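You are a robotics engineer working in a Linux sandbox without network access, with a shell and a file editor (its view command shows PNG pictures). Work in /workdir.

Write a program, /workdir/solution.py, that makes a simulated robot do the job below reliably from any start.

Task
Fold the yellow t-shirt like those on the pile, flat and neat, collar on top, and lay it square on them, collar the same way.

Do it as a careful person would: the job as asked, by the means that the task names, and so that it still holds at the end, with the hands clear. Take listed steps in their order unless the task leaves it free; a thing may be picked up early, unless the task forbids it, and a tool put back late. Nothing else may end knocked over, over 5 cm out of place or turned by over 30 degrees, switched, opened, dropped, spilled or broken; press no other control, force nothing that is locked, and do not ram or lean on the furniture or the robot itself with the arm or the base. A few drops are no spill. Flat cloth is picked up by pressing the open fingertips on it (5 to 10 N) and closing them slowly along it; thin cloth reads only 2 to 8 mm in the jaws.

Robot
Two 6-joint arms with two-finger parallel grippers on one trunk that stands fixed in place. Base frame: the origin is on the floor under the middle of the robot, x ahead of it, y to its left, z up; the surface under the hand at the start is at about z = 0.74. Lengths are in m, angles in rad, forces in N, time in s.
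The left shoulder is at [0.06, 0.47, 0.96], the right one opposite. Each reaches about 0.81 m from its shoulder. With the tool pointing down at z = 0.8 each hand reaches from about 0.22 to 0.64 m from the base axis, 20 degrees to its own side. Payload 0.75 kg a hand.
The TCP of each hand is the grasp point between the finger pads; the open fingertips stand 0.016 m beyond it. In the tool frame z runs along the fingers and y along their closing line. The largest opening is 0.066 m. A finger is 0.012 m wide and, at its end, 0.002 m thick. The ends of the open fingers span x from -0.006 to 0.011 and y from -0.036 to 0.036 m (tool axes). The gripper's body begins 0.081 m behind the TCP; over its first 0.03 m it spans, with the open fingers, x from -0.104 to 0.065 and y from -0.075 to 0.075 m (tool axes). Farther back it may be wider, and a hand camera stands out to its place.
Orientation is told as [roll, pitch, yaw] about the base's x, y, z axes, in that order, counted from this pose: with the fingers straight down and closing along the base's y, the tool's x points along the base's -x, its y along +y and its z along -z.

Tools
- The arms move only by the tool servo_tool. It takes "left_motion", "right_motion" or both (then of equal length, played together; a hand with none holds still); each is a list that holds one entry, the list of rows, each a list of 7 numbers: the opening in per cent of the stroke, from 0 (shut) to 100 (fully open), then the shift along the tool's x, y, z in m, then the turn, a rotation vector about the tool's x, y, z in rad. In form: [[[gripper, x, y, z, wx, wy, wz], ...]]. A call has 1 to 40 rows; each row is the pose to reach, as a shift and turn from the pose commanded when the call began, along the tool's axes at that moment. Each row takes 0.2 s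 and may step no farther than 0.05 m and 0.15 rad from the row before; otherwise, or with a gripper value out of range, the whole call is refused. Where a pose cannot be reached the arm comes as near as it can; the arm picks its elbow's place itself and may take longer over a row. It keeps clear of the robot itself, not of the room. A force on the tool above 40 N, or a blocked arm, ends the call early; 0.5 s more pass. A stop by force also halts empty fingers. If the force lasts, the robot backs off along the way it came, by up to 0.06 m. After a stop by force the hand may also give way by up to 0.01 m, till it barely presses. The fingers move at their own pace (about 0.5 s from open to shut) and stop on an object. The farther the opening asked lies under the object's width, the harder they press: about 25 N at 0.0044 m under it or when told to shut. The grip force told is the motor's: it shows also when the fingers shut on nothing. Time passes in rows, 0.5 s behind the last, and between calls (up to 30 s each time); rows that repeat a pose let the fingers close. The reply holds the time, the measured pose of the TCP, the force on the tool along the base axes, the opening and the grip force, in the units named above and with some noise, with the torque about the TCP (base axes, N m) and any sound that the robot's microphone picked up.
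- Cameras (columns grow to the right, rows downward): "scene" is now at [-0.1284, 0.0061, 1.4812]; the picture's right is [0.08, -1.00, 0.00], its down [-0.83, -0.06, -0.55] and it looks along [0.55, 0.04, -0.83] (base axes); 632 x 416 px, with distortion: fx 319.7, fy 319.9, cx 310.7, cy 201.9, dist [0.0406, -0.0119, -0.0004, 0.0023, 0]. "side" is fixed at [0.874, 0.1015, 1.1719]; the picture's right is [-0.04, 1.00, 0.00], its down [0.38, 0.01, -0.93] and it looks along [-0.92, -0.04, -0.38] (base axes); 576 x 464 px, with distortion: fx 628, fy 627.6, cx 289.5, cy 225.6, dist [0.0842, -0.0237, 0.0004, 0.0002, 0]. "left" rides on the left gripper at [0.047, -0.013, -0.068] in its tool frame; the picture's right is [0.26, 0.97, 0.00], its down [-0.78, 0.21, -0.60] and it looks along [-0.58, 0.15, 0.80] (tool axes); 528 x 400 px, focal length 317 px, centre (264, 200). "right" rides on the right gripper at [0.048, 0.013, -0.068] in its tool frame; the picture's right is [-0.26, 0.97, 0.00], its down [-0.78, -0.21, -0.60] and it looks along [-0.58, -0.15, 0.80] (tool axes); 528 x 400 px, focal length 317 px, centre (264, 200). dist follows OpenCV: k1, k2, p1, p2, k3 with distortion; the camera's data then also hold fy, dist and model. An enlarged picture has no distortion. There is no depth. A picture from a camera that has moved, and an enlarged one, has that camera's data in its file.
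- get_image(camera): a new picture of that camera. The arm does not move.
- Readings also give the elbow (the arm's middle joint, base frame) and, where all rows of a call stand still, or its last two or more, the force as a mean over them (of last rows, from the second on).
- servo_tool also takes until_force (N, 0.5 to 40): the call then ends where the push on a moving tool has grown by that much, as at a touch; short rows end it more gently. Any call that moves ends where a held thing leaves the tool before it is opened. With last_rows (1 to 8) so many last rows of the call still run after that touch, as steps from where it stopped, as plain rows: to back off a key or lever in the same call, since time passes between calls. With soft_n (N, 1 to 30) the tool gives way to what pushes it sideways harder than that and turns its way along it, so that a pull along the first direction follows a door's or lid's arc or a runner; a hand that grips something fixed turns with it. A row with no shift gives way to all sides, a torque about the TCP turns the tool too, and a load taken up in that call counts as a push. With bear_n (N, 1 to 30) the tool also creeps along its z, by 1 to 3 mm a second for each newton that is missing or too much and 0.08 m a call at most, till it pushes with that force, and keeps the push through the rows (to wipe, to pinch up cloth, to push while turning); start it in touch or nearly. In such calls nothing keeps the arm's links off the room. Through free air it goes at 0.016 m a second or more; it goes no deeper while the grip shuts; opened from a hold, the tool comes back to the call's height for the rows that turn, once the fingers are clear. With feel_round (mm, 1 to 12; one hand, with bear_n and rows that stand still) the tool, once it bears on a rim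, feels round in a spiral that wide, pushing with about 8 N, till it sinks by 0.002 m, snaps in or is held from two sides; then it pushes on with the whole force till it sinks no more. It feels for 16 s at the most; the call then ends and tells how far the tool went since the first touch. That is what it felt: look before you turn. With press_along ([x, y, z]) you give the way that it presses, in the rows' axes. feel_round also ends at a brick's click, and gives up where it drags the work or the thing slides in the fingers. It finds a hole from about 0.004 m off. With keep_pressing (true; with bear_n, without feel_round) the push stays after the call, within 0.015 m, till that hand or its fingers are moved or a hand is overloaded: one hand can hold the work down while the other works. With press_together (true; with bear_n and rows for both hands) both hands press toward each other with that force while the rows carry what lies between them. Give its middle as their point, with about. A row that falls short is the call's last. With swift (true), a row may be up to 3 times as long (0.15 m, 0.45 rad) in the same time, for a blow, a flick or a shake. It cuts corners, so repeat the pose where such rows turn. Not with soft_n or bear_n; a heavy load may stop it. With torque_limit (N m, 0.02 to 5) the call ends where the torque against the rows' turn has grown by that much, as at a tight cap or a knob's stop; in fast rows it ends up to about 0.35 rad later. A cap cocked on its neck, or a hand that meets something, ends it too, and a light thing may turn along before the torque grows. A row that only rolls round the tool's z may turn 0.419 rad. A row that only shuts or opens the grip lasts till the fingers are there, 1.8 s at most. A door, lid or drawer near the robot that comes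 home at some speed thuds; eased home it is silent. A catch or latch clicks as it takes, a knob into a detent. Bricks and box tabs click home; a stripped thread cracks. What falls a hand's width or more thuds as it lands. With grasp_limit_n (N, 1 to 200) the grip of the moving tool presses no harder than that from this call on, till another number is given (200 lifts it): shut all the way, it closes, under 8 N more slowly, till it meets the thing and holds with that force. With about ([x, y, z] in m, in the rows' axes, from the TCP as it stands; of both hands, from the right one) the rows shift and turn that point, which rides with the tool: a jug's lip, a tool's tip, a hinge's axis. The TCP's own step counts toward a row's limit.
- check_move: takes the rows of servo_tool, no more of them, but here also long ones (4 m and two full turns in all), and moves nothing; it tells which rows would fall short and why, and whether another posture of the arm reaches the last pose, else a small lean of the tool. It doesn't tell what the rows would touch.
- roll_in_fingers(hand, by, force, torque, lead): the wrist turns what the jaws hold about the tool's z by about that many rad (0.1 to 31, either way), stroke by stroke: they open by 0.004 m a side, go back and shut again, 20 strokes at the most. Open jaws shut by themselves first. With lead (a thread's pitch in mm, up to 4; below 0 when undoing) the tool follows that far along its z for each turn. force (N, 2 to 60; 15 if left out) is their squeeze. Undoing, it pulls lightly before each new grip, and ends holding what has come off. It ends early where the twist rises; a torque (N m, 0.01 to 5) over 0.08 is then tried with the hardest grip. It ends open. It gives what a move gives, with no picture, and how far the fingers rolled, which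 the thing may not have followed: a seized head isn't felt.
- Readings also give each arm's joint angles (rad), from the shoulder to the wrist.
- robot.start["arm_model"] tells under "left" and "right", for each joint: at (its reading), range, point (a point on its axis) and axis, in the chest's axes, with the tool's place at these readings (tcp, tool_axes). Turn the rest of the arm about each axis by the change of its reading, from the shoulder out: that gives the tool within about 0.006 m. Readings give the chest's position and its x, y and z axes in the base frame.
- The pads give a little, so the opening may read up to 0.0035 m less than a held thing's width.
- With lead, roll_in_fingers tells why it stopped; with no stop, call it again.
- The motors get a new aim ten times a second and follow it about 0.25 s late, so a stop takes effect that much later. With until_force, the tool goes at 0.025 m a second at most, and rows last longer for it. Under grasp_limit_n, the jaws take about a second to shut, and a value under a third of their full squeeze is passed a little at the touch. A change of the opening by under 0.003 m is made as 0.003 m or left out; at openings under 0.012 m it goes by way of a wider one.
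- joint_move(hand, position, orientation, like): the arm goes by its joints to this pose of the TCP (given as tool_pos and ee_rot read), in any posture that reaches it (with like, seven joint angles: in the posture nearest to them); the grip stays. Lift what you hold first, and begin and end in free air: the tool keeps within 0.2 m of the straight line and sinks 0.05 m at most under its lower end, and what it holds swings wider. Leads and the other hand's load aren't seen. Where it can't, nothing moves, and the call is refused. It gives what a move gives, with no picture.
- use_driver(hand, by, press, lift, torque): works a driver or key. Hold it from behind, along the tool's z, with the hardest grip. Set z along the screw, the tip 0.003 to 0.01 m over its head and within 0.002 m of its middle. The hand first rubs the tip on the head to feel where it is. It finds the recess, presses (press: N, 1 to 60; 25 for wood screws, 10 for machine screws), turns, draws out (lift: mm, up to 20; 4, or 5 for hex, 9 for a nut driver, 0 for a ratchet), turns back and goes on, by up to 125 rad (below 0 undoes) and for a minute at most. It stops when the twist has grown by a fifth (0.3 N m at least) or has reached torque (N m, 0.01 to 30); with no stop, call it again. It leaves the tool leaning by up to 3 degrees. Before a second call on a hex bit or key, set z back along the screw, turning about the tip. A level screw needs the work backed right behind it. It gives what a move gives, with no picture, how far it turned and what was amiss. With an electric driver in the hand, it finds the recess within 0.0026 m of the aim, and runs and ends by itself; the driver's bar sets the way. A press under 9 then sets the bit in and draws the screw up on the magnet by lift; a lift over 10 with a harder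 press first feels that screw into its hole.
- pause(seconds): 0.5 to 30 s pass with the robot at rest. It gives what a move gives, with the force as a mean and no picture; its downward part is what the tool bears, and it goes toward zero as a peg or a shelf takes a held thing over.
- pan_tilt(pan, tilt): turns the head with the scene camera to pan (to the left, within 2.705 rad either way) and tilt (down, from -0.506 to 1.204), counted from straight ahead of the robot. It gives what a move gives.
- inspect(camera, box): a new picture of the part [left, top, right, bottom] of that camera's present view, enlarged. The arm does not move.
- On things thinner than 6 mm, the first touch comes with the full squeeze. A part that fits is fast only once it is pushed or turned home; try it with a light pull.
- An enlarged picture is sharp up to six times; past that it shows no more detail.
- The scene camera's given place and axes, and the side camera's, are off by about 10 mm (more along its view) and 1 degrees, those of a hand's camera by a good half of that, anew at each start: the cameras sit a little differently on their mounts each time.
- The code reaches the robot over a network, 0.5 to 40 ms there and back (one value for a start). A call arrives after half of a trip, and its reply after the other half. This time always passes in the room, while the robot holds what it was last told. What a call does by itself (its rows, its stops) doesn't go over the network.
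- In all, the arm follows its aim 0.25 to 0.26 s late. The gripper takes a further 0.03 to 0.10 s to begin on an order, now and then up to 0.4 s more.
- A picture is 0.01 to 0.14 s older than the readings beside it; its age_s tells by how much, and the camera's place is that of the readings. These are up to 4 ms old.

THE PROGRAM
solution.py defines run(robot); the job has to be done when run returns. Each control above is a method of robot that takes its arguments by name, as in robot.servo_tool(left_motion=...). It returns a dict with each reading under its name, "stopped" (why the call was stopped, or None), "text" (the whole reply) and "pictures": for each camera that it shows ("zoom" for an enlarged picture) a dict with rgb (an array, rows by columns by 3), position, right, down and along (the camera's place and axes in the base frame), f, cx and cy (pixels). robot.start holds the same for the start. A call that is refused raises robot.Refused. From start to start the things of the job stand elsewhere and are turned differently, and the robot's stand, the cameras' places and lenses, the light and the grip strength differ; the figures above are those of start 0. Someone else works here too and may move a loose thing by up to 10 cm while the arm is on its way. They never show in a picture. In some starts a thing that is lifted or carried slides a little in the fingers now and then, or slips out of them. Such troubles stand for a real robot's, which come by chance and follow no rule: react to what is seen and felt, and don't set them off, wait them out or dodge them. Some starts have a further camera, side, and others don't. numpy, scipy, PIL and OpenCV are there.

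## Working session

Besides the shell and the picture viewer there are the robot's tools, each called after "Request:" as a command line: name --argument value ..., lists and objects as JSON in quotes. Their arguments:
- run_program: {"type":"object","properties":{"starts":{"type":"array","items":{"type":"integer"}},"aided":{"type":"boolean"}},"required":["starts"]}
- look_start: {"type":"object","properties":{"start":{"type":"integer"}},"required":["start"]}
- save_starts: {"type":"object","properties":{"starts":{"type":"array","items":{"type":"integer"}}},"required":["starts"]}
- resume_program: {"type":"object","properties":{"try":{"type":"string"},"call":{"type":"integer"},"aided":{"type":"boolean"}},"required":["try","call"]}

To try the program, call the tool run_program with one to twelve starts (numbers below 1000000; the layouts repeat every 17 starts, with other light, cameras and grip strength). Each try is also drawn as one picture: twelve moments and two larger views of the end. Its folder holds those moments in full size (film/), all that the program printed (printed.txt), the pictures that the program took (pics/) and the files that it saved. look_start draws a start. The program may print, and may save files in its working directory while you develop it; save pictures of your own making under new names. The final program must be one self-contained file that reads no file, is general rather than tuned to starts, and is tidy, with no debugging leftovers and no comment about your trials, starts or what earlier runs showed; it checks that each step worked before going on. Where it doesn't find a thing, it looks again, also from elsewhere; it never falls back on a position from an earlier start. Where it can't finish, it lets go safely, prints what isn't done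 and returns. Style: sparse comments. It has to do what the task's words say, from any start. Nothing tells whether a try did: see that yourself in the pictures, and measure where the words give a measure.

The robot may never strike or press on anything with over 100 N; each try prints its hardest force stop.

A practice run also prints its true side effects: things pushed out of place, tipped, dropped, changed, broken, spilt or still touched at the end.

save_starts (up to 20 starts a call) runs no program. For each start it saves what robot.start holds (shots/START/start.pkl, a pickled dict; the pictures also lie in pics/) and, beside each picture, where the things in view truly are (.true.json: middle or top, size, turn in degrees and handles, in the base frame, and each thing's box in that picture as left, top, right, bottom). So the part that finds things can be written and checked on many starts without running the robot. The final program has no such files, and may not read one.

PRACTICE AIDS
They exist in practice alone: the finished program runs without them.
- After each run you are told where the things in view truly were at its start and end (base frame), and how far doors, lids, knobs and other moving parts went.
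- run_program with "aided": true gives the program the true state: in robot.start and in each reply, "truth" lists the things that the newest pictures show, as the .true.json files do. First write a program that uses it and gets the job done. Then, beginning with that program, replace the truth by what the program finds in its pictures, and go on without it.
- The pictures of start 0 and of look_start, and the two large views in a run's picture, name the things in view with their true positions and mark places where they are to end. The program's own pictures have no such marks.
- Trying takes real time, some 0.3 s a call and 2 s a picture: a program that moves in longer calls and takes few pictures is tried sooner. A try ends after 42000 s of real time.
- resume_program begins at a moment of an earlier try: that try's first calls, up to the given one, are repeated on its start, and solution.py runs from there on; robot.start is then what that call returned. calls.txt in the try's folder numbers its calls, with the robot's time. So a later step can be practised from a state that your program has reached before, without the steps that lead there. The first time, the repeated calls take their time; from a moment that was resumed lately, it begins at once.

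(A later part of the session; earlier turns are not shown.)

View /workdir/dev/s.png

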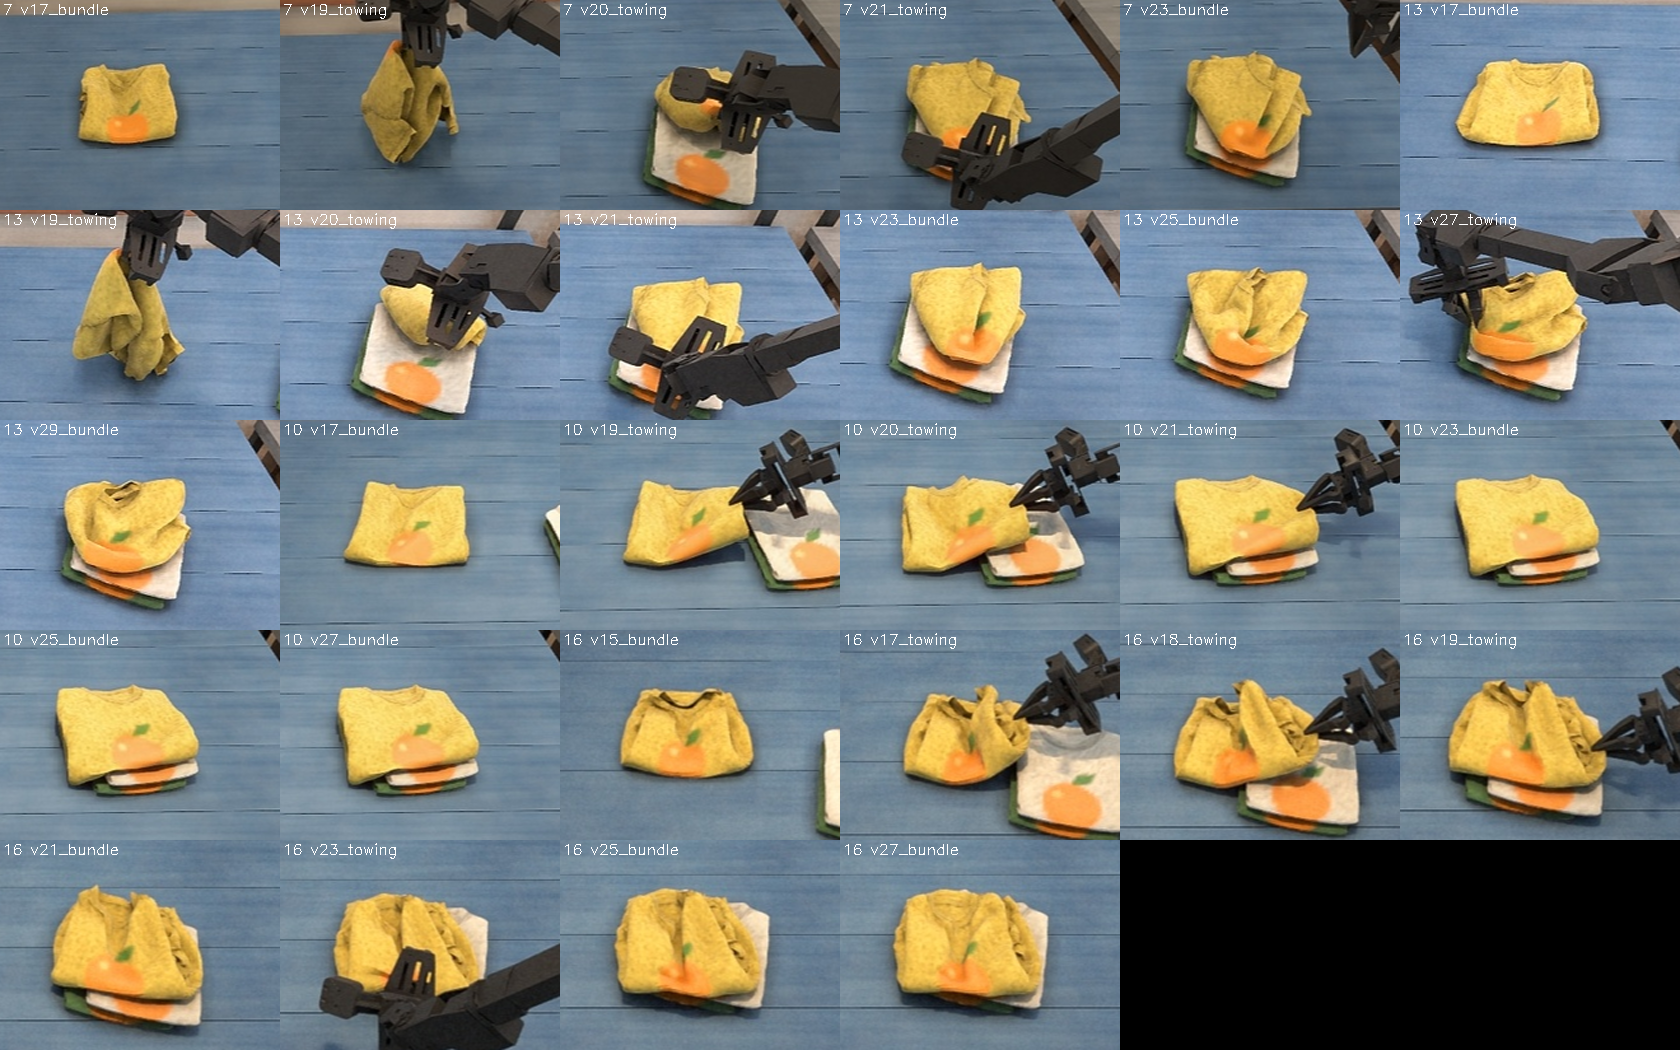

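```bash
cd /workdir/dev; wc -l core.py e1.py see.py shape.py act.py job.py; cat core.py; cat e1.py
```

```text
  192 core.py
   47 e1.py
  204 see.py
  132 shape.py
  206 act.py
  374 job.py
 1155 total
import numpy as np, cv2, time, json
from scipy.optimize import least_squares
from scipy.spatial import cKDTree
from scipy.spatial.transform import Rotation as Rot

HANDS = ('left', 'right')
SIDE = {'left': 1.0, 'right': -1.0}
DOWN = np.diag([-1.0, 1.0, -1.0])
TABLE = 0.74
A = lambda *v: np.array(v, float)


def unit(v):
    v = np.asarray(v, float)
    return v / (np.linalg.norm(v) + 1e-12)


def heading(v):
    return np.arctan2(v[1], v[0])


def way(angle):
    return A(np.cos(angle), np.sin(angle))


def wrap(angle):
    return (angle + np.pi) % (2 * np.pi) - np.pi


def turn(v):
    return Rot.from_rotvec(v).as_matrix()


def tool(yaw=0.0, lean=(0.0, 0.0)):
    """Fingers down, turned by yaw, then their tips leaned toward the level vector lean (rad)."""
    return turn([lean[1], -lean[0], 0]) @ turn([0, 0, yaw]) @ DOWN


def edge_tool(h, yaw, tilt, roll=0.0):
    """Fingers tilted from the hand's own side across the heading yaw, one above the other unless rolled."""
    return tool(yaw + roll, tilt * way(yaw - SIDE[h] * np.pi / 2))


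def project(cam, pts):
    q = np.asarray(pts, float) - cam['position']
    z = q @ cam['along']
    x, y = q @ cam['right'] / z, q @ cam['down'] / z
    if cam.get('dist') is not None:
        k1, k2, p1, p2, k3 = cam['dist']
        r = np.minimum(x * x + y * y, 2.5)
        g = 1 + r * (k1 + r * (k2 + r * k3))
        x, y = x * g + 2 * p1 * x * y + p2 * (r + 2 * x * x), y * g + p1 * (r + 2 * y * y) + 2 * p2 * x * y
    return np.stack([cam['f'] * x + cam['cx'], cam.get('fy', cam['f']) * y + cam['cy']], -1)


def rays(cam, px):
    px = np.asarray(px, float)
    K = np.array([[cam['f'], 0, cam['cx']], [0, cam.get('fy', cam['f']), cam['cy']], [0, 0, 1]])
    d = cam.get('dist')
    n = cv2.undistortPoints(px.reshape(-1, 1, 2), K, None if d is None else np.asarray(d, float)).reshape(px.shape)
    return n[..., :1] * cam['right'] + n[..., 1:] * cam['down'] + cam['along']


def on_plane(cam, px, z):
    d = rays(cam, px)
    return cam['position'] + d * ((z - cam['position'][2]) / d[..., 2:])


def slack(h, p, R):
    """How far (m) the wrist stays inside the arm's reach at this tool pose."""
    w = p - 0.2 * R[:, 2] - A(0.06, 0.47 * SIDE[h], 0.96)
    droop = max(0.0, 0.16 - np.arctan2(w[2], np.hypot(w[0], w[1])))
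    return min(0.588, 0.6 * np.cos(droop)) - np.linalg.norm(w)


def outward(h, p):
    return unit(p[:2] - A(0.06, 0.47 * SIDE[h]))


def in_reach(h, p, R):
    """R, leaned away from the shoulder by as little as brings p into reach."""
    if slack(h, p, R) >= 0:
        return R
    out = unit(p - A(0.06, 0.47 * SIDE[h], 0.96))
    axis = unit(np.cross(R[:, 2], out))
    lo, hi = 0.0, np.arccos(np.clip(R[:, 2] @ out, -1, 1))
    for _ in range(12):
        mid = (lo + hi) / 2
        lo, hi = (lo, mid) if slack(h, p, turn(axis * mid) @ R) >= 0 else (mid, hi)
    return turn(axis * hi) @ R


BODY = np.array([[0.075, 0.03, -0.055], [0.075, -0.03, -0.055], [-0.104, 0.03, -0.081], [-0.104, -0.03, -0.081],
                 [0.02, 0.075, -0.081], [0.02, -0.075, -0.081], [-0.04, 0.075, -0.081], [-0.04, -0.075, -0.081],
                 [0, 0.04, 0.016], [0, -0.04, 0.016]])


def platform_gap(p, R):
    q = p + BODY @ R.T
    return np.maximum(q[:, 0] - 0.185, q[:, 2] - 0.845).min()


def pinch_pose(h, xy, yaw, z=TABLE, least_lean=0.0):
    """TCP pose with both fingertips level on xy, turned as nearly to yaw as the reach allows, and its margin."""
    home = heading(outward(h, xy))
    yaw = home + (yaw - home + np.pi / 2) % np.pi - np.pi / 2
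    best = None
    for dy in sorted(np.arange(-2.4, 2.41, 0.08), key=abs):
        y = yaw + dy
        if abs(y - home) > 1.9 or (best and best[0] < abs(dy)):
            continue
        for lean in np.arange(least_lean, 0.76, 0.05) if least_lean else sorted(np.arange(-0.45, 0.76, 0.05), key=abs):
            R = tool(y, lean * way(y))
            p = A(xy[0], xy[1], z + 0.008 * abs(np.sin(lean))) - 0.016 * R[:, 2]
            s = min(slack(h, p, R), slack(h, p + A(0, 0, 0.05), R), platform_gap(p, R))
            cost = abs(dy) + abs(lean) * 0.8 + 100 * max(0, -s)
            if best is None or cost < best[0]:
                best = (cost, p, R, s)
            if s >= 0:
                break
    return best[1:]


def pinch_yaw(h, xy, yaw):
    R = pinch_pose(h, xy, yaw)[1]
    return heading([R[1, 1], -R[0, 1]])


class Arms:
    def __init__(self, robot):
        self.robot = robot
        self.r = robot.start
        self.cmd = {h: self.pose(h) for h in HANDS}
        self.grip = {h: 100.0 if self.r[h + '_width'] > 0.012 else 0.0 for h in HANDS}

    def pose(self, h):
        return np.array(self.r[h + '_tool_pos']), Rot.from_euler('xyz', self.r[h + '_ee_rot']).as_matrix() @ DOWN

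    def pos(self, h):
        return np.array(self.r[h + '_tool_pos'])

    def play(self, paths, **kw):
        """paths: hand -> equally long lists of (position, rotation, opening)."""
        while all(paths.values()):
            rows = {h: np.array([[g, *self.cmd[h][1].T @ (p - self.cmd[h][0]), *Rot.from_matrix(self.cmd[h][1].T @ R).as_rotvec()]
                                 for p, R, g in path[:40]]) for h, path in paths.items()}
            n = min(np.r_[np.linalg.norm(r[:, 4:], axis=1) > 2.6, True].argmax() for r in rows.values())
            self.r = self.robot.servo_tool(**{h + '_motion': [r[:n].tolist()] for h, r in rows.items()}, **kw)
            for h, path in paths.items():
                self.cmd[h], self.grip[h] = path[n - 1][:2], path[n - 1][2]
            paths = {h: path[n:] for h, path in paths.items()}
            if self.r['stopped']:
                for h in paths:
                    self.cmd[h] = self.pose(h)
                return False
        return True

    def go(self, legs, step=0.047, **kw):
        """legs: list of {hand: (position, rotation, opening)}; None keeps a value. A leg may hold 'step' or 'rows'."""
        if isinstance(legs, dict):
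            legs = [legs]
        hands = [h for h in HANDS if any(h in leg for leg in legs)]
        now = {h: (*self.cmd[h], self.grip[h]) for h in hands}
        paths = {h: [] for h in hands}
        spin = 0.42 if kw.get('swift') else 0.14
        for leg in legs:
            to = {h: tuple(n if v is None else v for v, n in zip((*leg.get(h, ()), None, None, None), now[h])) for h in hands}
            w = {h: Rot.from_matrix(now[h][1].T @ to[h][1]).as_rotvec() for h in hands}

            def at(h, t):
                p = now[h][0] + t * (to[h][0] - now[h][0])
                return p, in_reach(h, p, now[h][1] @ turn(t * w[h])), now[h][2] + t * (to[h][2] - now[h][2])

            ts = np.linspace(0, 1, 25)
            cost = np.full(24, leg.get('rows', 1) / 24.0)
            for h in hands:
                fine = [at(h, t) for t in ts]
                fine[0] = now[h]
                ang = Rot.from_matrix([u[1].T @ v[1] for u, v in zip(fine, fine[1:])]).magnitude()
                cost = np.maximum(cost, np.maximum(ang / leg.get('spin', spin), np.linalg.norm(to[h][0] - now[h][0]) / 24 / leg.get('step', step)))
            total = np.r_[0, np.cumsum(cost)]
            n = int(np.ceil(total[-1] - 1e-6))
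            for h in hands:
                for t in np.interp(np.arange(1, n + 1) / n * total[-1], total, ts):
                    p, R, g = at(h, t)
                    last = paths[h][-1][1] if paths[h] else self.cmd[h][1]
                    v = Rot.from_matrix(last.T @ R).as_rotvec()
                    if np.linalg.norm(v) > spin * 1.05:
                        R = last @ turn(unit(v) * spin * 1.05)
                    paths[h].append((p, R, g))
            now = {h: paths[h][-1] for h in hands}
        return self.play(paths, **kw)


CENTRES={0: [0.356, 0.144], 1: [0.31, 0.058], 2: [0.432, 0.026], 3: [0.407, 0.064], 4: [0.335, 0.037], 5: [0.369, -0.013], 6: [0.37, 0.004], 7: [0.435, 0.064], 8: [0.367, -0.008], 9: [0.437, 0.112], 10: [0.408, 0.106], 11: [0.479, 0.067], 12: [0.42, 0.076], 13: [0.43, 0.149], 14: [0.363, 0.149], 15: [0.389, 0.153], 16: [0.478, 0.121]}
def layout(robot):
    c=shirt(robot.start)['centre']
    return min(CENTRES,key=lambda s:np.hypot(CENTRES[s][0]-c[0],CENTRES[s][1]-c[1]))
def shirt(r):
    return next((t for t in r.get('truth',[]) if 'own_corners' in t),None)
def st(a,tag='',hands=HANDS):
    r=a.r; print('%s t=%.1f real=%.0f'%(tag,r['t'],time.time()-T0),r['stopped'] or '',[l for l in r['text'].split('\n') if l.split(':')[0] not in r or 'sound' in l] or '')
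    for h in hands: print('    ',h[0],r[h+'_tool_pos'],'err',((a.pos(h)-a.cmd[h][0])*1000).round().astype(int),'rerr %.2f'%Rot.from_matrix(a.pose(h)[1].T@a.cmd[h][1]).magnitude(),'F',r[h+'_force'],'w',r[h+'_width'],r[h+'_finger_force'])
def tr(r):
    t=shirt(r)
    if t: print('     truth',t['own_corners'],'neck',t['neck'],'open',t['lies_open'],'top',t['top_z'],[(q['centre'][:2],q['yaw']) for q in r['truth'] if 'folded' in q['name']])
    return t
def snap(robot,*cams):
    for c in cams: r=robot.get_image(camera=c) if isinstance(c,str) else robot.inspect(camera='scene',box=c)
    return tr(r)
T0=time.time()
import pickle,sys,builtins
LOG=open('log.txt','w',buffering=1)
def log(*a): builtins.print(*a,file=LOG)
_st,_tr=st,tr
def _redir(f):
    def g(*a,**k):
        so=sys.stdout; sys.stdout=LOG
        try: return f(*a,**k)
        finally: sys.stdout=so
    return g
st,tr=_redir(_st),_redir(_tr)
N=[0]
def shot(job,tag):
    N[0]+=1; r=job.robot.inspect(camera='scene',box=[150,40,560,330]); tr(r)
    cv2.imwrite('v%02d_%s.jpg'%(N[0],tag),r['pictures']['zoom']['rgb'][:,:,::-1])
    if 'side' in job.robot.start.get('pictures',{}):
        cv2.imwrite('w%02d_%s.jpg'%(N[0],tag),job.robot.get_image(camera='side')['pictures']['side']['rgb'][:,:,::-1])
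    log('v%02d_%s'%(N[0],tag))
def keep(job,view,tag,marks=()):
    N[0]+=1; name='v%02d_%s'%(N[0],tag)
    R=job.robot.check_move(left_motion=[[[50,0,0,0,0,0,0]]]); T=tr(R)
    cv2.imwrite(name+'_raw.png',view.im[:,:,::-1].astype(np.uint8))
    json.dump({'truth':T,'all':R.get('truth'),'marks':[list(map(float,m)) for m in marks],'fix':job.eyes.fix.tolist()},open(name+'.json','w'))
    log(name,'area %.4f'%view.area)
    return T
def hand_shot(job,h,tag):
    N[0]+=1
    cv2.imwrite('h%02d_%s_%s.jpg'%(N[0],tag,h),job.robot.get_image(camera=h)['pictures'][h]['rgb'][:,:,::-1])
```

```bash
cd /workdir/dev; cat see.py shape.py
```

```text
RES, X_TOP, Y_LEFT, ROWS, COLS = 0.002, 0.95, 0.75, 400, 760


def to_xy(px):
    px = np.asarray(px, float)
    return np.stack([X_TOP - px[..., 1] * RES, Y_LEFT - px[..., 0] * RES], -1)


def to_px(xy):
    xy = np.asarray(xy, float)
    return np.stack([(Y_LEFT - xy[..., 1]) / RES, (X_TOP - xy[..., 0]) / RES], -1)


def lift(xy, z):
    xy = np.asarray(xy, float)
    return np.concatenate([xy[..., :2], np.full(xy.shape[:-1] + (1,), float(z))], -1)


GRID = to_xy(np.stack(np.meshgrid(np.arange(COLS), np.arange(ROWS)), -1))


def disc(r):
    return cv2.getStructuringElement(cv2.MORPH_ELLIPSE, (2 * r + 1, 2 * r + 1))


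def opened(mask, r):
    return cv2.morphologyEx(mask.astype(np.uint8), cv2.MORPH_OPEN, disc(r)) > 0


def near_to(mask, r):
    return cv2.dilate(mask.astype(np.uint8), disc(r)) > 0


def top_view(cam, z):
    uv = project(cam, lift(GRID, z)).astype(np.float32)
    return cv2.remap(cam['rgb'], uv[..., 0], uv[..., 1], cv2.INTER_LINEAR).astype(np.float32)


def colours(im):
    """Masks of what is warm-coloured, yellow and green in a picture, and its ratio of green to red."""
    r, g, b = np.moveaxis(cv2.GaussianBlur(im, (0, 0), 0.8) + 1, -1, 0)
    chroma = 3 * ((r + g) / 2 - b) / (r + g + b)
    lit = r + g + b > 70
    warm = lit & (chroma > 0.33)
    return warm, warm & (chroma > 0.5) & (g > 0.68 * r) & (g < 0.98 * r), warm & (g > 1.03 * r), g / r


def biggest(mask, weight=None):
    n, lab = cv2.connectedComponents(mask.astype(np.uint8))
    score = np.bincount(lab.ravel(), (mask if weight is None else weight & mask).ravel(), n)
    return (lab == score.argmax()) & mask


def filled(mask, most=1500):
    n, lab, stats, _ = cv2.connectedComponentsWithStats((~mask).astype(np.uint8), connectivity=4)
    return mask | (stats[:, 4] < most)[lab]


def hull(mask):
    return cv2.fillConvexPoly(np.zeros(mask.shape, np.uint8), cv2.convexHull(cv2.findNonZero(mask.astype(np.uint8))), 1) > 0


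def outline(mask):
    return to_xy(max(cv2.findContours(mask.astype(np.uint8), cv2.RETR_EXTERNAL, cv2.CHAIN_APPROX_NONE)[0], key=len)[:, 0])


def sample(img, xy):
    q = np.round(to_px(xy)).astype(int)
    return img[np.clip(q[..., 1], 0, ROWS - 1), np.clip(q[..., 0], 0, COLS - 1)]


def fingertip(cam, p, R):
    """Pixel of the shut fingers' tip, seen against a lighter ground."""
    v = cv2.GaussianBlur(cam['rgb'].astype(np.float32), (0, 0), 1.0).max(2)
    dark = cv2.morphologyEx((v < 0.62 * np.percentile(v, 60)).astype(np.uint8), cv2.MORPH_OPEN, disc(2))
    lab = cv2.connectedComponents(dark)[1]
    u, w = project(cam, p - 0.09 * R[:, 2]).astype(int)
    near = lab[max(w - 30, 0):max(w + 30, 1), max(u - 60, 0):max(u + 60, 1)]
    if not near.any():
        return None
    q = np.argwhere(lab == np.bincount(near[near > 0]).argmax())[:, ::-1].astype(float)
    s = q @ unit(project(cam, p) - project(cam, p - 0.05 * R[:, 2]))
    return q[s > s.max() - 2].mean(0)


def reaches(h, xy):
    return (np.linalg.norm(xy - A(0.06, 0.47 * SIDE[h]), axis=-1) < 0.675) & (xy[..., 0] > 0.215)


class View:
    """The table seen from above, with the yellow shirt picked out."""

    def __init__(self, im, table):
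        self.im = im
        warm, self.yellow, self.green, hue = colours(im)
        near = cv2.morphologyEx((self.yellow & table).astype(np.uint8), cv2.MORPH_OPEN, disc(2))
        near = cv2.morphologyEx(near, cv2.MORPH_CLOSE, disc(30)) | cv2.dilate(near, disc(3))
        cloth = warm & table & ((near > 0) | ~self.green)
        self.mask = filled(biggest(cv2.morphologyEx(cloth.astype(np.uint8), cv2.MORPH_OPEN, disc(1)) > 0, self.yellow))
        self.area = self.mask.sum() * RES ** 2
        if self.area > 0.004:
            self.print = opened(self.mask & (hue < np.median(hue[self.mask]) - 0.12), 3)
            self.points = GRID[self.mask]
            self.centre = self.points.mean(0)
            self.edge = outline(self.mask)
            slope = sample(np.dstack(np.gradient(cv2.GaussianBlur(self.mask.astype(np.float32), (0, 0), 3))), self.edge)
            self.normal = slope / (np.linalg.norm(slope, axis=1, keepdims=True) + 1e-9)
            self.depth = cv2.distanceTransform(self.mask.astype(np.uint8), cv2.DIST_L2, 5) * RES

    def hold(self, h, xy, inset=0.014, yaw=None, half=0.0):
        """The nearest point that the hand reaches, inset inside the outline, with cloth under both fingertips."""
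        side = half * way((yaw or 0.0) + np.pi / 2)
        room = np.minimum(sample(self.depth, self.points + side), sample(self.depth, self.points - side))
        lack = np.maximum(inset - self.depth[self.mask], 0) + np.maximum(0.004 - room, 0)
        return self.points[np.argmin(np.linalg.norm(self.points - xy, axis=1) + 30 * lack + 9 * ~reaches(h, self.points))]

    def outward(self, xy):
        near = np.linalg.norm(self.points - xy, axis=1)
        return unit(xy - self.points[near < near.min() + 0.05].mean(0))

    def farthest(self, xy):
        return self.edge[np.linalg.norm(self.edge - xy, axis=1).argmax()]

    def nearest(self, xy):
        return self.edge[np.linalg.norm(self.edge - xy, axis=1).argmin()]

    def tips(self):
        """Corners of the outline as (sharpness, point, outward direction), sharpest first."""
        cover = cv2.filter2D(self.mask.astype(np.float32), -1, disc(20) / np.float32(disc(20).sum()))
        sharp = 0.5 - sample(cover, self.edge)
        out = []
        for i in np.argsort(-sharp):
            p = self.edge[i]
            if sharp[i] < 0.07:
                break
            if all(np.linalg.norm(p - q[1]) > 0.035 for q in out):
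                out.append((sharp[i], p, unit(p - self.points[np.linalg.norm(self.points - p, axis=1) < 0.04].mean(0))))
        return out


class Eyes:
    def __init__(self, robot):
        self.robot = robot
        self.fix = np.zeros(10)
        robot.pan_tilt(pan=0.0, tilt=0.87)
        self.wide = robot.get_image(camera='scene')['pictures']['scene']
        self.table = np.ones((ROWS, COLS), bool)

    def fixed(self, cam, fix=None):
        fix = self.fix if fix is None else fix
        return {**cam, 'position': cam['position'] + fix[:3], **{k: turn(fix[3:6]) @ cam[k] for k in ('right', 'down', 'along')}}

    def offset(self, h):
        return self.fix[6:8] if h == 'left' else self.fix[8:10]

    def whole(self):
        self.wide = self.robot.get_image(camera='scene')['pictures']['scene']
        return self.fixed(self.wide)

    def zoom(self, pts, margin=12):
        """Enlarged picture that takes in these points of space."""
        uv = project(self.fixed(self.wide), pts)
        h, w = self.wide['rgb'].shape[:2]
        lo, hi = np.maximum(uv.min(0) - margin, 0), np.minimum(uv.max(0) + margin, (w, h))
        return self.robot.inspect(camera='scene', box=[int(v) for v in (*lo, *hi)])['pictures']['zoom']

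    def find_table(self):
        im = top_view(self.whole(), TABLE)
        ground = np.median(im[(GRID[..., 0] > 0.3) & (GRID[..., 0] < 0.8) & (abs(GRID[..., 1]) < 0.5)], 0)
        like = np.linalg.norm(im / (im.sum(2, keepdims=True) + 1) - ground / ground.sum(), axis=2) < 0.045
        like = biggest(cv2.morphologyEx((like & (im.sum(2) > 0.5 * ground.sum())).astype(np.uint8), cv2.MORPH_OPEN, disc(5)) > 0)
        self.table = near_to(hull(like), 3)
        band = like & (GRID[..., 0] > 0.3) & (GRID[..., 0] < 0.7)
        self.left_edge = float(np.median([GRID[r, band[r], 1].max() for r in np.nonzero(band.any(1))[0]]))

    def calibrate(self, seen):
        """Fits the camera's mounting error and each hand's offset to sightings (hand, picture, tip, pixel)."""
        def misfit(x):
            d = [(on_plane(self.fixed(cam, x), px, tip[2]) - tip)[:2] - (x[6:8] if h == 'left' else x[8:10]) for h, cam, tip, px in seen]
            return np.r_[np.ravel(d) / 0.002, x[:3] / 0.012, x[3:6] / 0.02, x[6:] / 0.003]
        self.fix = least_squares(misfit, np.zeros(10), loss='soft_l1', x_scale=0.01).x
        return np.linalg.norm(misfit(self.fix)[:-10].reshape(-1, 2), axis=1) * 0.002

    def shirt(self, z=TABLE + 0.006):
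        view = View(top_view(self.whole(), z), self.table)
        if view.area > 0.004:
            view = View(top_view(self.fixed(self.zoom(lift(view.edge, z), 16)), z), self.table)
        return view

    def over_table(self, z):
        """Where things of this height are seen against the table."""
        eye = self.fixed(self.wide)['position']
        behind = eye[:2] + (GRID - eye[:2]) * (eye[2] - TABLE) / (eye[2] - z)
        return sample(~near_to(~self.table, 8), behind) & (GRID[..., 0] > 0.205) & (GRID[..., 0] < 0.85)

    def pile(self, z):
        table = self.over_table(z)
        pile = Pile(top_view(self.whole(), z), table, z)
        if pile.found:
            closer = Pile(top_view(self.fixed(self.zoom(lift(pile.corners, z), 16)), z), table, z)
            pile = closer if closer.found else pile
        return pile


# Half the outline of the shirt lying flat: along it from the back of the neck, and across it.
NECK, COLLAR, SHOULDER, CUFF_TOP, CUFF_LOW, ARMPIT, HEM = HALF = A(
    [0, 0], [0.013, 0.053], [-0.033, 0.137], [-0.104, 0.249], [-0.188, 0.195], [-0.175, 0.16], [-0.415, 0.158])
SHAPE = np.vstack([HALF, HALF[:0:-1] * (1, -1)])


def traced(corners, gap=0.012):
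    """Points along a polygon that runs anticlockwise, and their outward normals."""
    points, normals = [], []
    for a, b in zip(corners, np.roll(corners, -1, 0)):
        n = max(1, round(np.linalg.norm(b - a) / gap))
        points += [a + (b - a) * (k + 0.5) / n for k in range(n)]
        normals += [unit(A(b[1] - a[1], a[0] - b[0]))] * n
    return np.array(points), np.array(normals)


RIM, RIM_OUT = traced(SHAPE)
TOP, BOTTOM = RIM[:, 0] > -0.24, RIM[:, 0] < -0.29
SHOULDERS = (RIM[:, 0] > -0.065) & (abs(RIM[:, 1]) < 0.185)
YOKE = (RIM[:, 0] > -0.04) & (abs(RIM[:, 1]) < 0.11)


def spin(angle):
    return A([np.cos(angle), -np.sin(angle)], [np.sin(angle), np.cos(angle)])


class Frame:
    """A place and direction on the table."""

    def __init__(self, origin, angle):
        self.origin, self.angle = np.asarray(origin, float), float(wrap(angle))

    def __call__(self, local):
        return self.origin + np.asarray(local, float) @ spin(self.angle).T

    def local(self, xy):
        return (np.asarray(xy, float) - self.origin) @ spin(self.angle)


class Match:
    """The pose in which a part of the flat shirt's outline best fits the outline that is seen."""

    def __init__(self, view, part, guess=None):
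        self.view = view
        self.tree = cKDTree(np.c_[view.edge, 0.02 * view.normal])
        guesses = [Frame(guess(A(u, 0)), guess.angle) for u in (0, -0.01, -0.02)] if guess else self.guesses(part)
        self.frame = max((self.refined(f, part) for f in guesses), key=lambda f: self.near(f)[0][part].sum())
        self.fit = self.near(self.frame)[0]
        self.score = self.fit[part].mean()

    def guesses(self, part):
        found, view = [], self.view
        edge, normal = view.edge[::3], view.normal[::3]
        for angle in np.arange(0, 2 * np.pi, 0.1):
            i, j = np.nonzero(RIM_OUT[part] @ spin(angle).T @ normal.T > 0.93)
            cell = np.floor((edge[j] - (RIM[part] @ spin(angle).T)[i] - view.centre) / 0.008 + 80).astype(int).clip(0, 159)
            votes = cv2.GaussianBlur(np.bincount(cell @ (160, 1), minlength=160 * 160).reshape(160, 160).astype(np.float32), (0, 0), 1)
            found.append((votes.max(), Frame(view.centre + (np.array(divmod(votes.argmax(), 160)) - 79.5) * 0.008, angle)))
        return [frame for _, frame in sorted(found, key=lambda f: -f[0])[:14]]

    def near(self, frame):
        gap, j = self.tree.query(np.c_[frame(RIM), 0.02 * RIM_OUT @ spin(frame.angle).T])
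        return np.exp(-(gap / 0.014) ** 4), self.view.edge[j]

    def refined(self, frame, part):
        for _ in range(8):
            weight, seen = self.near(frame)
            weight = np.sqrt(weight * part)
            miss = ((frame.local(seen) - RIM) * RIM_OUT).sum(1)
            rate = np.c_[RIM_OUT, RIM[:, 0] * RIM_OUT[:, 1] - RIM[:, 1] * RIM_OUT[:, 0]] * weight[:, None]
            move = np.linalg.solve(rate.T @ rate + np.diag([0.3, 0.3, 0.01]), rate.T @ (miss * weight))
            frame = Frame(frame(move[:2]), frame.angle + move[2])
        return frame


class Pile:
    """The top shirt of the pile: its frame points from its middle to its collar."""

    def __init__(self, im, table, z):
        self.z = z
        warm = colours(im)[0]
        red = im[..., 0]
        pale = table & ~warm & (im.min(2) > 0.62 * im.max(2)) & (red > 0.6 * np.percentile(red[table & ~warm], 99.5))
        pale = biggest(opened(pale, 4))
        self.found = pale.sum() * RES ** 2 > 0.012
        if self.found:
            self.mask = hull(biggest(opened(table & ~warm & (red > 0.7 * np.median(red[pale])), 1), pale))
            self.frame, self.size = rectangle(self.mask)
            mark = self.frame.local(GRID[warm & self.mask])
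            self.found = len(mark) > 100 and self.size.min() > 0.14 and self.size.max() < 0.3
        if self.found:
            if mark[:, 0].mean() > 0:
                self.frame = Frame(self.frame.origin, self.frame.angle + np.pi)
            self.corners = self.frame(BOX * self.size)

    def gap(self, xy):
        return np.linalg.norm(np.maximum(abs(self.frame.local(xy)) - self.size / 2, 0), axis=-1)


BOX = A([0.5, 0.5], [-0.5, 0.5], [-0.5, -0.5], [0.5, -0.5])


def rectangle(mask, about=None):
    """Frame and size of the rectangle that an area fills; it points along the longer side, or nearest to about."""
    points = GRID[mask]
    angles = np.arange(-np.pi / 2, np.pi / 2, 0.01) if about is None else about + np.arange(-0.75, 0.75, 0.01)
    spans = np.array([np.diff(np.percentile(points[::3] @ spin(a), (2, 98), axis=0), axis=0)[0] for a in angles])
    angle = angles[np.argmin(spans.prod(1) + (about is None) * (spans[:, 0] < spans[:, 1]))]
    lo, hi = np.percentile(points @ spin(angle), (0.2, 99.8), axis=0)
    return Frame(spin(angle) @ (lo + hi) / 2, angle), hi - lo + 2 * RES


def tow_path(frame, hold, goal):
    """The curve along which the point hold of a folded shirt best brings it to the frame goal.

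    Gives its cost and the frames on the way. The shirt trails behind that point as a cart does."""
    start, end = frame(hold), goal(hold)
    chord, radius = end - start, np.linalg.norm(hold)
    t = np.linspace(0, 1, 21)[:, None]
    plans = []
    for bow in np.arange(-0.5, 0.51, 0.05):
        path = start + t * chord + 2 * t * (1 - t) * bow * A(-chord[1], chord[0])
        frames, strain = [frame], 0.0
        for a, b in zip(path, path[1:]):
            steer = wrap(heading(b - a) - frames[-1].angle - heading(hold))
            angle = frames[-1].angle + np.linalg.norm(b - a) * np.sin(steer) / (radius + 0.0085 / radius)
            strain += max(0.0, abs(steer) - 0.9) / 20
            frames.append(Frame(b - spin(angle) @ hold, angle))
        plans.append((abs(wrap(frames[-1].angle - goal.angle)) + 3 * strain + 0.15 * abs(bow), frames))
    return min(plans, key=lambda p: p[0])
```

```bash
cd /workdir/dev; cat act.py
```

```text
UP = A(0, 0, 1)
PARK = {'left': A(0.29, 0.42, 1.08), 'right': A(0.29, -0.5, 1.08)}
STROKE = 0.00066


class Setback(Exception):
    """A step has not worked."""


def low_pose(h, xy, z, R):
    """Pose with the fingertips at xy and z, or as little higher as keeps the gripper clear."""
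    for rise in np.arange(0, 0.1, 0.003):
        p = lift(xy, z + rise) - 0.016 * in_reach(h, lift(xy, z + rise + 0.012), R)[:, 2]
        lean = in_reach(h, p, R)
        if (p + BODY[:8] @ lean.T)[:, 2].min() > TABLE + 0.012 and platform_gap(p, lean) > -0.008:
            break
    return p, lean


def give(h, p, R):
    """How far the arm yields to an upward force, in m per N; it is stiffer where the fingers point away from it."""
    return np.linalg.norm(p[:2] - A(0.06, 0.47 * SIDE[h])) ** 2 / (250 + 280 * max(0.0, R[:2, 2] @ outward(h, p)))


def nearest_yaw(h, xy, yaw):
    """Of the two yaws that close along the same line, the one that twists the wrist less."""
    home = heading(outward(h, xy))
    return home + (yaw - home + np.pi / 2) % np.pi - np.pi / 2


class Hands:
    """Picking up, carrying and laying down cloth."""

    def __init__(self, robot):
        self.robot = robot
        self.arms = Arms(robot)
        self.yaw = {h: 0.0 for h in HANDS}
        self.held = ()
        self.park(0)
        self.eyes = Eyes(robot)

    def park(self, opening=None, hands=HANDS):
        a = self.arms
        for step in (0.12, 0.06, 0.03):
            rise = {}
            for h in hands:
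                p, R = a.cmd[h]
                rise[h] = (lift(p[:2] - np.clip(0.04 - slack(h, p, R), 0, 0.04) * outward(h, p), max(p[2], 0.87)),)
            if a.go([{**rise, 'step': step / 2}, {h: (PARK[h], tool(), opening) for h in hands}], step=step, swift=True):
                return
            st(a, 'PARK STOP')  #D

    def calibrate(self):
        a, eyes, seen = self.arms, self.eyes, []
        for x, y in ((0.3, 0.36), (0.58, 0.4), (0.57, 0.2), (0.33, 0.1)):
            a.go({h: (A(x, SIDE[h] * y - (0.1 if h == 'right' else 0), 0.875), tool(), 0) for h in HANDS}, step=0.08, swift=True)
            a.go({h: (a.cmd[h][0] - 0.015 * UP,) for h in HANDS})
            for h in HANDS:
                p, R = a.pose(h)
                cam = eyes.zoom([p + A(0, 0.1, -0.05), p + A(0, -0.1, -0.05), p + 0.12 * UP])
                px, tip = fingertip(cam, p, R), p + R @ A(0.003, 0, 0.016)
                if px is not None and np.linalg.norm(on_plane(cam, px, tip[2]) - tip) < 0.06:
                    seen.append((h, cam, tip, px))
        misfit = eyes.calibrate(seen)
        log('calibration', (misfit * 1000).round(1), (eyes.fix * 1000).round())  #D
        self.park(60)
        eyes.find_table()

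    def tip(self, h):
        p, R = self.arms.pose(h)
        return (p + 0.016 * R[:, 2])[:2] + self.eyes.offset(h)

    def lag(self, h):
        return (self.arms.pos(h) - self.arms.cmd[h][0]).clip(-0.02, 0.02)

    def empty(self, h):
        return self.arms.r[h + '_width'] < 0.0006

    def place(self, h, xy, z, R=None):
        return low_pose(h, xy - self.eyes.offset(h), z, tool(self.yaw[h]) if R is None else R)

    def carry(self, legs, **kw):
        a = self.arms
        if not a.go(legs, **kw):
            st(a, 'STOP')  #D
            raise Setback('a move was stopped')
        if any(self.empty(h) for h in self.held):
            st(a, 'LOST')  #D
            raise Setback('the cloth slipped')

    def touch_down(self, poses, opening, force=10.5, hover=0.04, again=False):
        """Brings the open hands down on poses (hand -> (position, rotation)); gives the positions that press with the force."""
        a = self.arms
        above = [] if again else [{h: (p + (hover + 0.07) * UP, R, opening / STROKE) for h, (p, R) in poses.items()}]
        self.carry(above + [{**{h: (p + hover * UP, R, opening / STROKE) for h, (p, R) in poses.items()}, 'step': 0.04}], step=0.1, swift=True)
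        soft = {h: give(h, *poses[h]) for h in poses}
        aim = {h: p - self.lag(h) * (1, 1, 0) - 0.8 * force * soft[h] * UP for h, (p, R) in poses.items()}
        for _ in range(6):
            self.carry({h: (aim[h],) for h in poses}, step=0.025)
            st(a, 'down', poses)  #D
            felt = {h: a.r[h + '_force'][2] for h in poses}
            for h in poses:
                aim[h] = aim[h] - (max(force - felt[h], -10) * soft[h] + 0.003 * (felt[h] < 4.5)) * UP
            if min(felt.values()) > max(force - 3.5, 5.0):
                break
        return aim

    def pinch(self, holds, toward, opening=0.036, hover=0.04, rise=0.04, lean=0.0):
        """holds: hand -> (point, yaw). Presses the open fingertips on the cloth there and shuts them.

        A hand that comes up empty tries again a little nearer to the point toward."""
        a = self.arms
        for attempt in range(3):
            poses = {h: pinch_pose(h, xy - self.eyes.offset(h), yaw, TABLE, lean)[:2] for h, (xy, yaw) in holds.items()}
            for h, (p, R) in poses.items():
                home = heading(outward(h, p))
                self.yaw[h] = home + wrap(heading([R[1, 1], -R[0, 1]]) - home)
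            aim = self.touch_down(poses, opening, 10.5 + 1.5 * attempt, hover, attempt > 0)
            top = {h: lift(aim[h], a.pos(h)[2] + rise + 0.01) for h in poses}
            a.go([{h: (aim[h],) for h in poses}] + [{h: (aim[h] + 0.0012 * k * UP, None, 0) for h in poses} for k in (-1, 0, -1, 0, 1)] +
                 [{h: (top[h],) for h in poses}])
            st(a, 'shut', poses)  #D
            self.held = tuple(h for h in HANDS if (h in self.held or h in poses) and not self.empty(h))
            holds = {h: (xy + 0.007 * unit(toward - xy), yaw) for h, (xy, yaw) in holds.items() if self.empty(h)}
            if not holds:
                return
        raise Setback('the fingers came up empty')

    def nip(self, holds, opening, tilt, thick):
        """holds: hand -> (point on an edge, level direction into the cloth, height of the ground).

        One finger pins the cloth while the other sweeps the edge, with all its layers, up against it."""
        a, poses, across = self.arms, {}, {}
        for h, (xy, inward, z) in holds.items():
            self.yaw[h] = nearest_yaw(h, xy, heading(inward) + np.pi / 2)
            foot = lift(xy - self.eyes.offset(h) - 0.009 * inward, z)
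            R = in_reach(h, foot + lift(0.6 * opening * inward, 0.02), tool(self.yaw[h], tilt * inward))
            across[h] = R[:, 1] * np.sign(R[:2, 1] @ inward)
            poses[h] = foot + (opening / 2 + 0.002) * across[h] - 0.016 * R[:, 2], R
        aim = self.touch_down(poses, opening, V('press'), 0.045)
        legs = [{h: (aim[h],) for h in poses}]
        for width in np.linspace(opening, 0, 8)[1:]:
            rise = max(0.0, thick - width)
            legs.append({h: (aim[h] + (opening - width) / 2 * across[h] * (1, 1, -1) + rise * (across[h][2] + 0.5) * UP, None, width / STROKE)
                         for h in poses})
        legs += [{h: (legs[-1][h][0] + z * UP,) for h in poses} for z in (0.0012, 0.0024, 0.0036, 0.025)]
        self.held = tuple(poses)
        self.carry(legs)
        st(a, 'nipped', poses)  #D

    def unclasp(self, opening=0.04):
        """Opens the upper fingers and draws the lower ones out from under the cloth."""
        a, hands = self.arms, self.held
        self.held = ()
        wide, clear = {}, {}
        for h in hands:
            p, R = a.cmd[h]
            wide[h] = (p + 0.45 * opening * R[:, 1] * np.sign(R[2, 1]), None, opening / STROKE)
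            clear[h] = (wide[h][0] - 0.05 * lift(unit(R[:2, 2]), 0) + 0.008 * UP,)
        a.go([{**wide, 'rows': 3}, {**clear, 'rows': 3}, {h: (clear[h][0] + 0.04 * UP,) for h in hands}])
        self.park(60)

    def let_go(self, opening=60, away=None, hands=None):
        a = self.arms
        hands = hands or self.held or HANDS
        self.held = tuple(h for h in self.held if h not in hands)
        a.go([{h: (None, None, opening) for h in hands},
              {h: (a.cmd[h][0] + lift((away or {}).get(h, A(0, 0)), 0.04),) for h in hands}])
        self.park(60, hands if self.held else HANDS)

    def set_down(self, goals):
        """Brings the fingertips to goals (hand -> (point, height, rotation)), making up for the arms' lag."""
        self.carry({h: self.place(h, xy - 0.7 * self.lag(h)[:2].clip(-0.012, 0.012), z - 0.004, R) for h, (xy, z, R) in goals.items()}, step=0.02)
        for h, (xy, z, R) in goals.items(): log('   set down', h, 'off', ((self.tip(h) - xy) * 1000).round(), 'z', self.arms.pos(h)[2])  #D

    def pair(self, mid, z, span, turned=0.0):
        across = way(turned + np.pi / 2)
        legs = {}
        for h in HANDS:
            xy = mid + SIDE[h] * span / 2 * across
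            out = outward(h, xy)
            R = tool(heading(out) + np.clip(self.yaw[h] + turned - heading(out), -2.0, 2.0), max(0.0, 2.5 * (z - 1.0)) * out)
            legs[h] = self.place(h, xy, z, R) if z < 0.83 else (lift(xy, z) - 0.016 * R[:, 2], R)
        return legs

    def hold_up(self, mid, z, limit):
        """Lifts what both hands hold and draws it taut between them; gives the span."""
        line = self.tip('left') - self.tip('right')
        span = np.linalg.norm(line)
        for h in HANDS:
            self.yaw[h] -= wrap(heading(line) - np.pi / 2)
        self.carry(self.pair(mid, z, span), step=0.07, swift=True)
        while True:
            got = np.linalg.norm(self.tip('left') - self.eyes.offset('left') - self.tip('right') + self.eyes.offset('right'))
            log('   span %.3f got %.3f' % (span, got))  #D
            if span - got > 0.018 or span >= limit - 0.008:
                return got
            span = min(span + 0.035, limit)
            self.carry(self.pair(mid, z, span))


def trail(start, end, top, bottom):
    """Way down for the hand of a hanging cloth, so that the cloth lies out taut from start toward end."""
    return [(start + s * (end - start), bottom + h * (top - bottom)) for s, h in ((0.34, 0.72), (0.66, 0.42), (0.89, 0.16), (1.0, 0.0))]
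```

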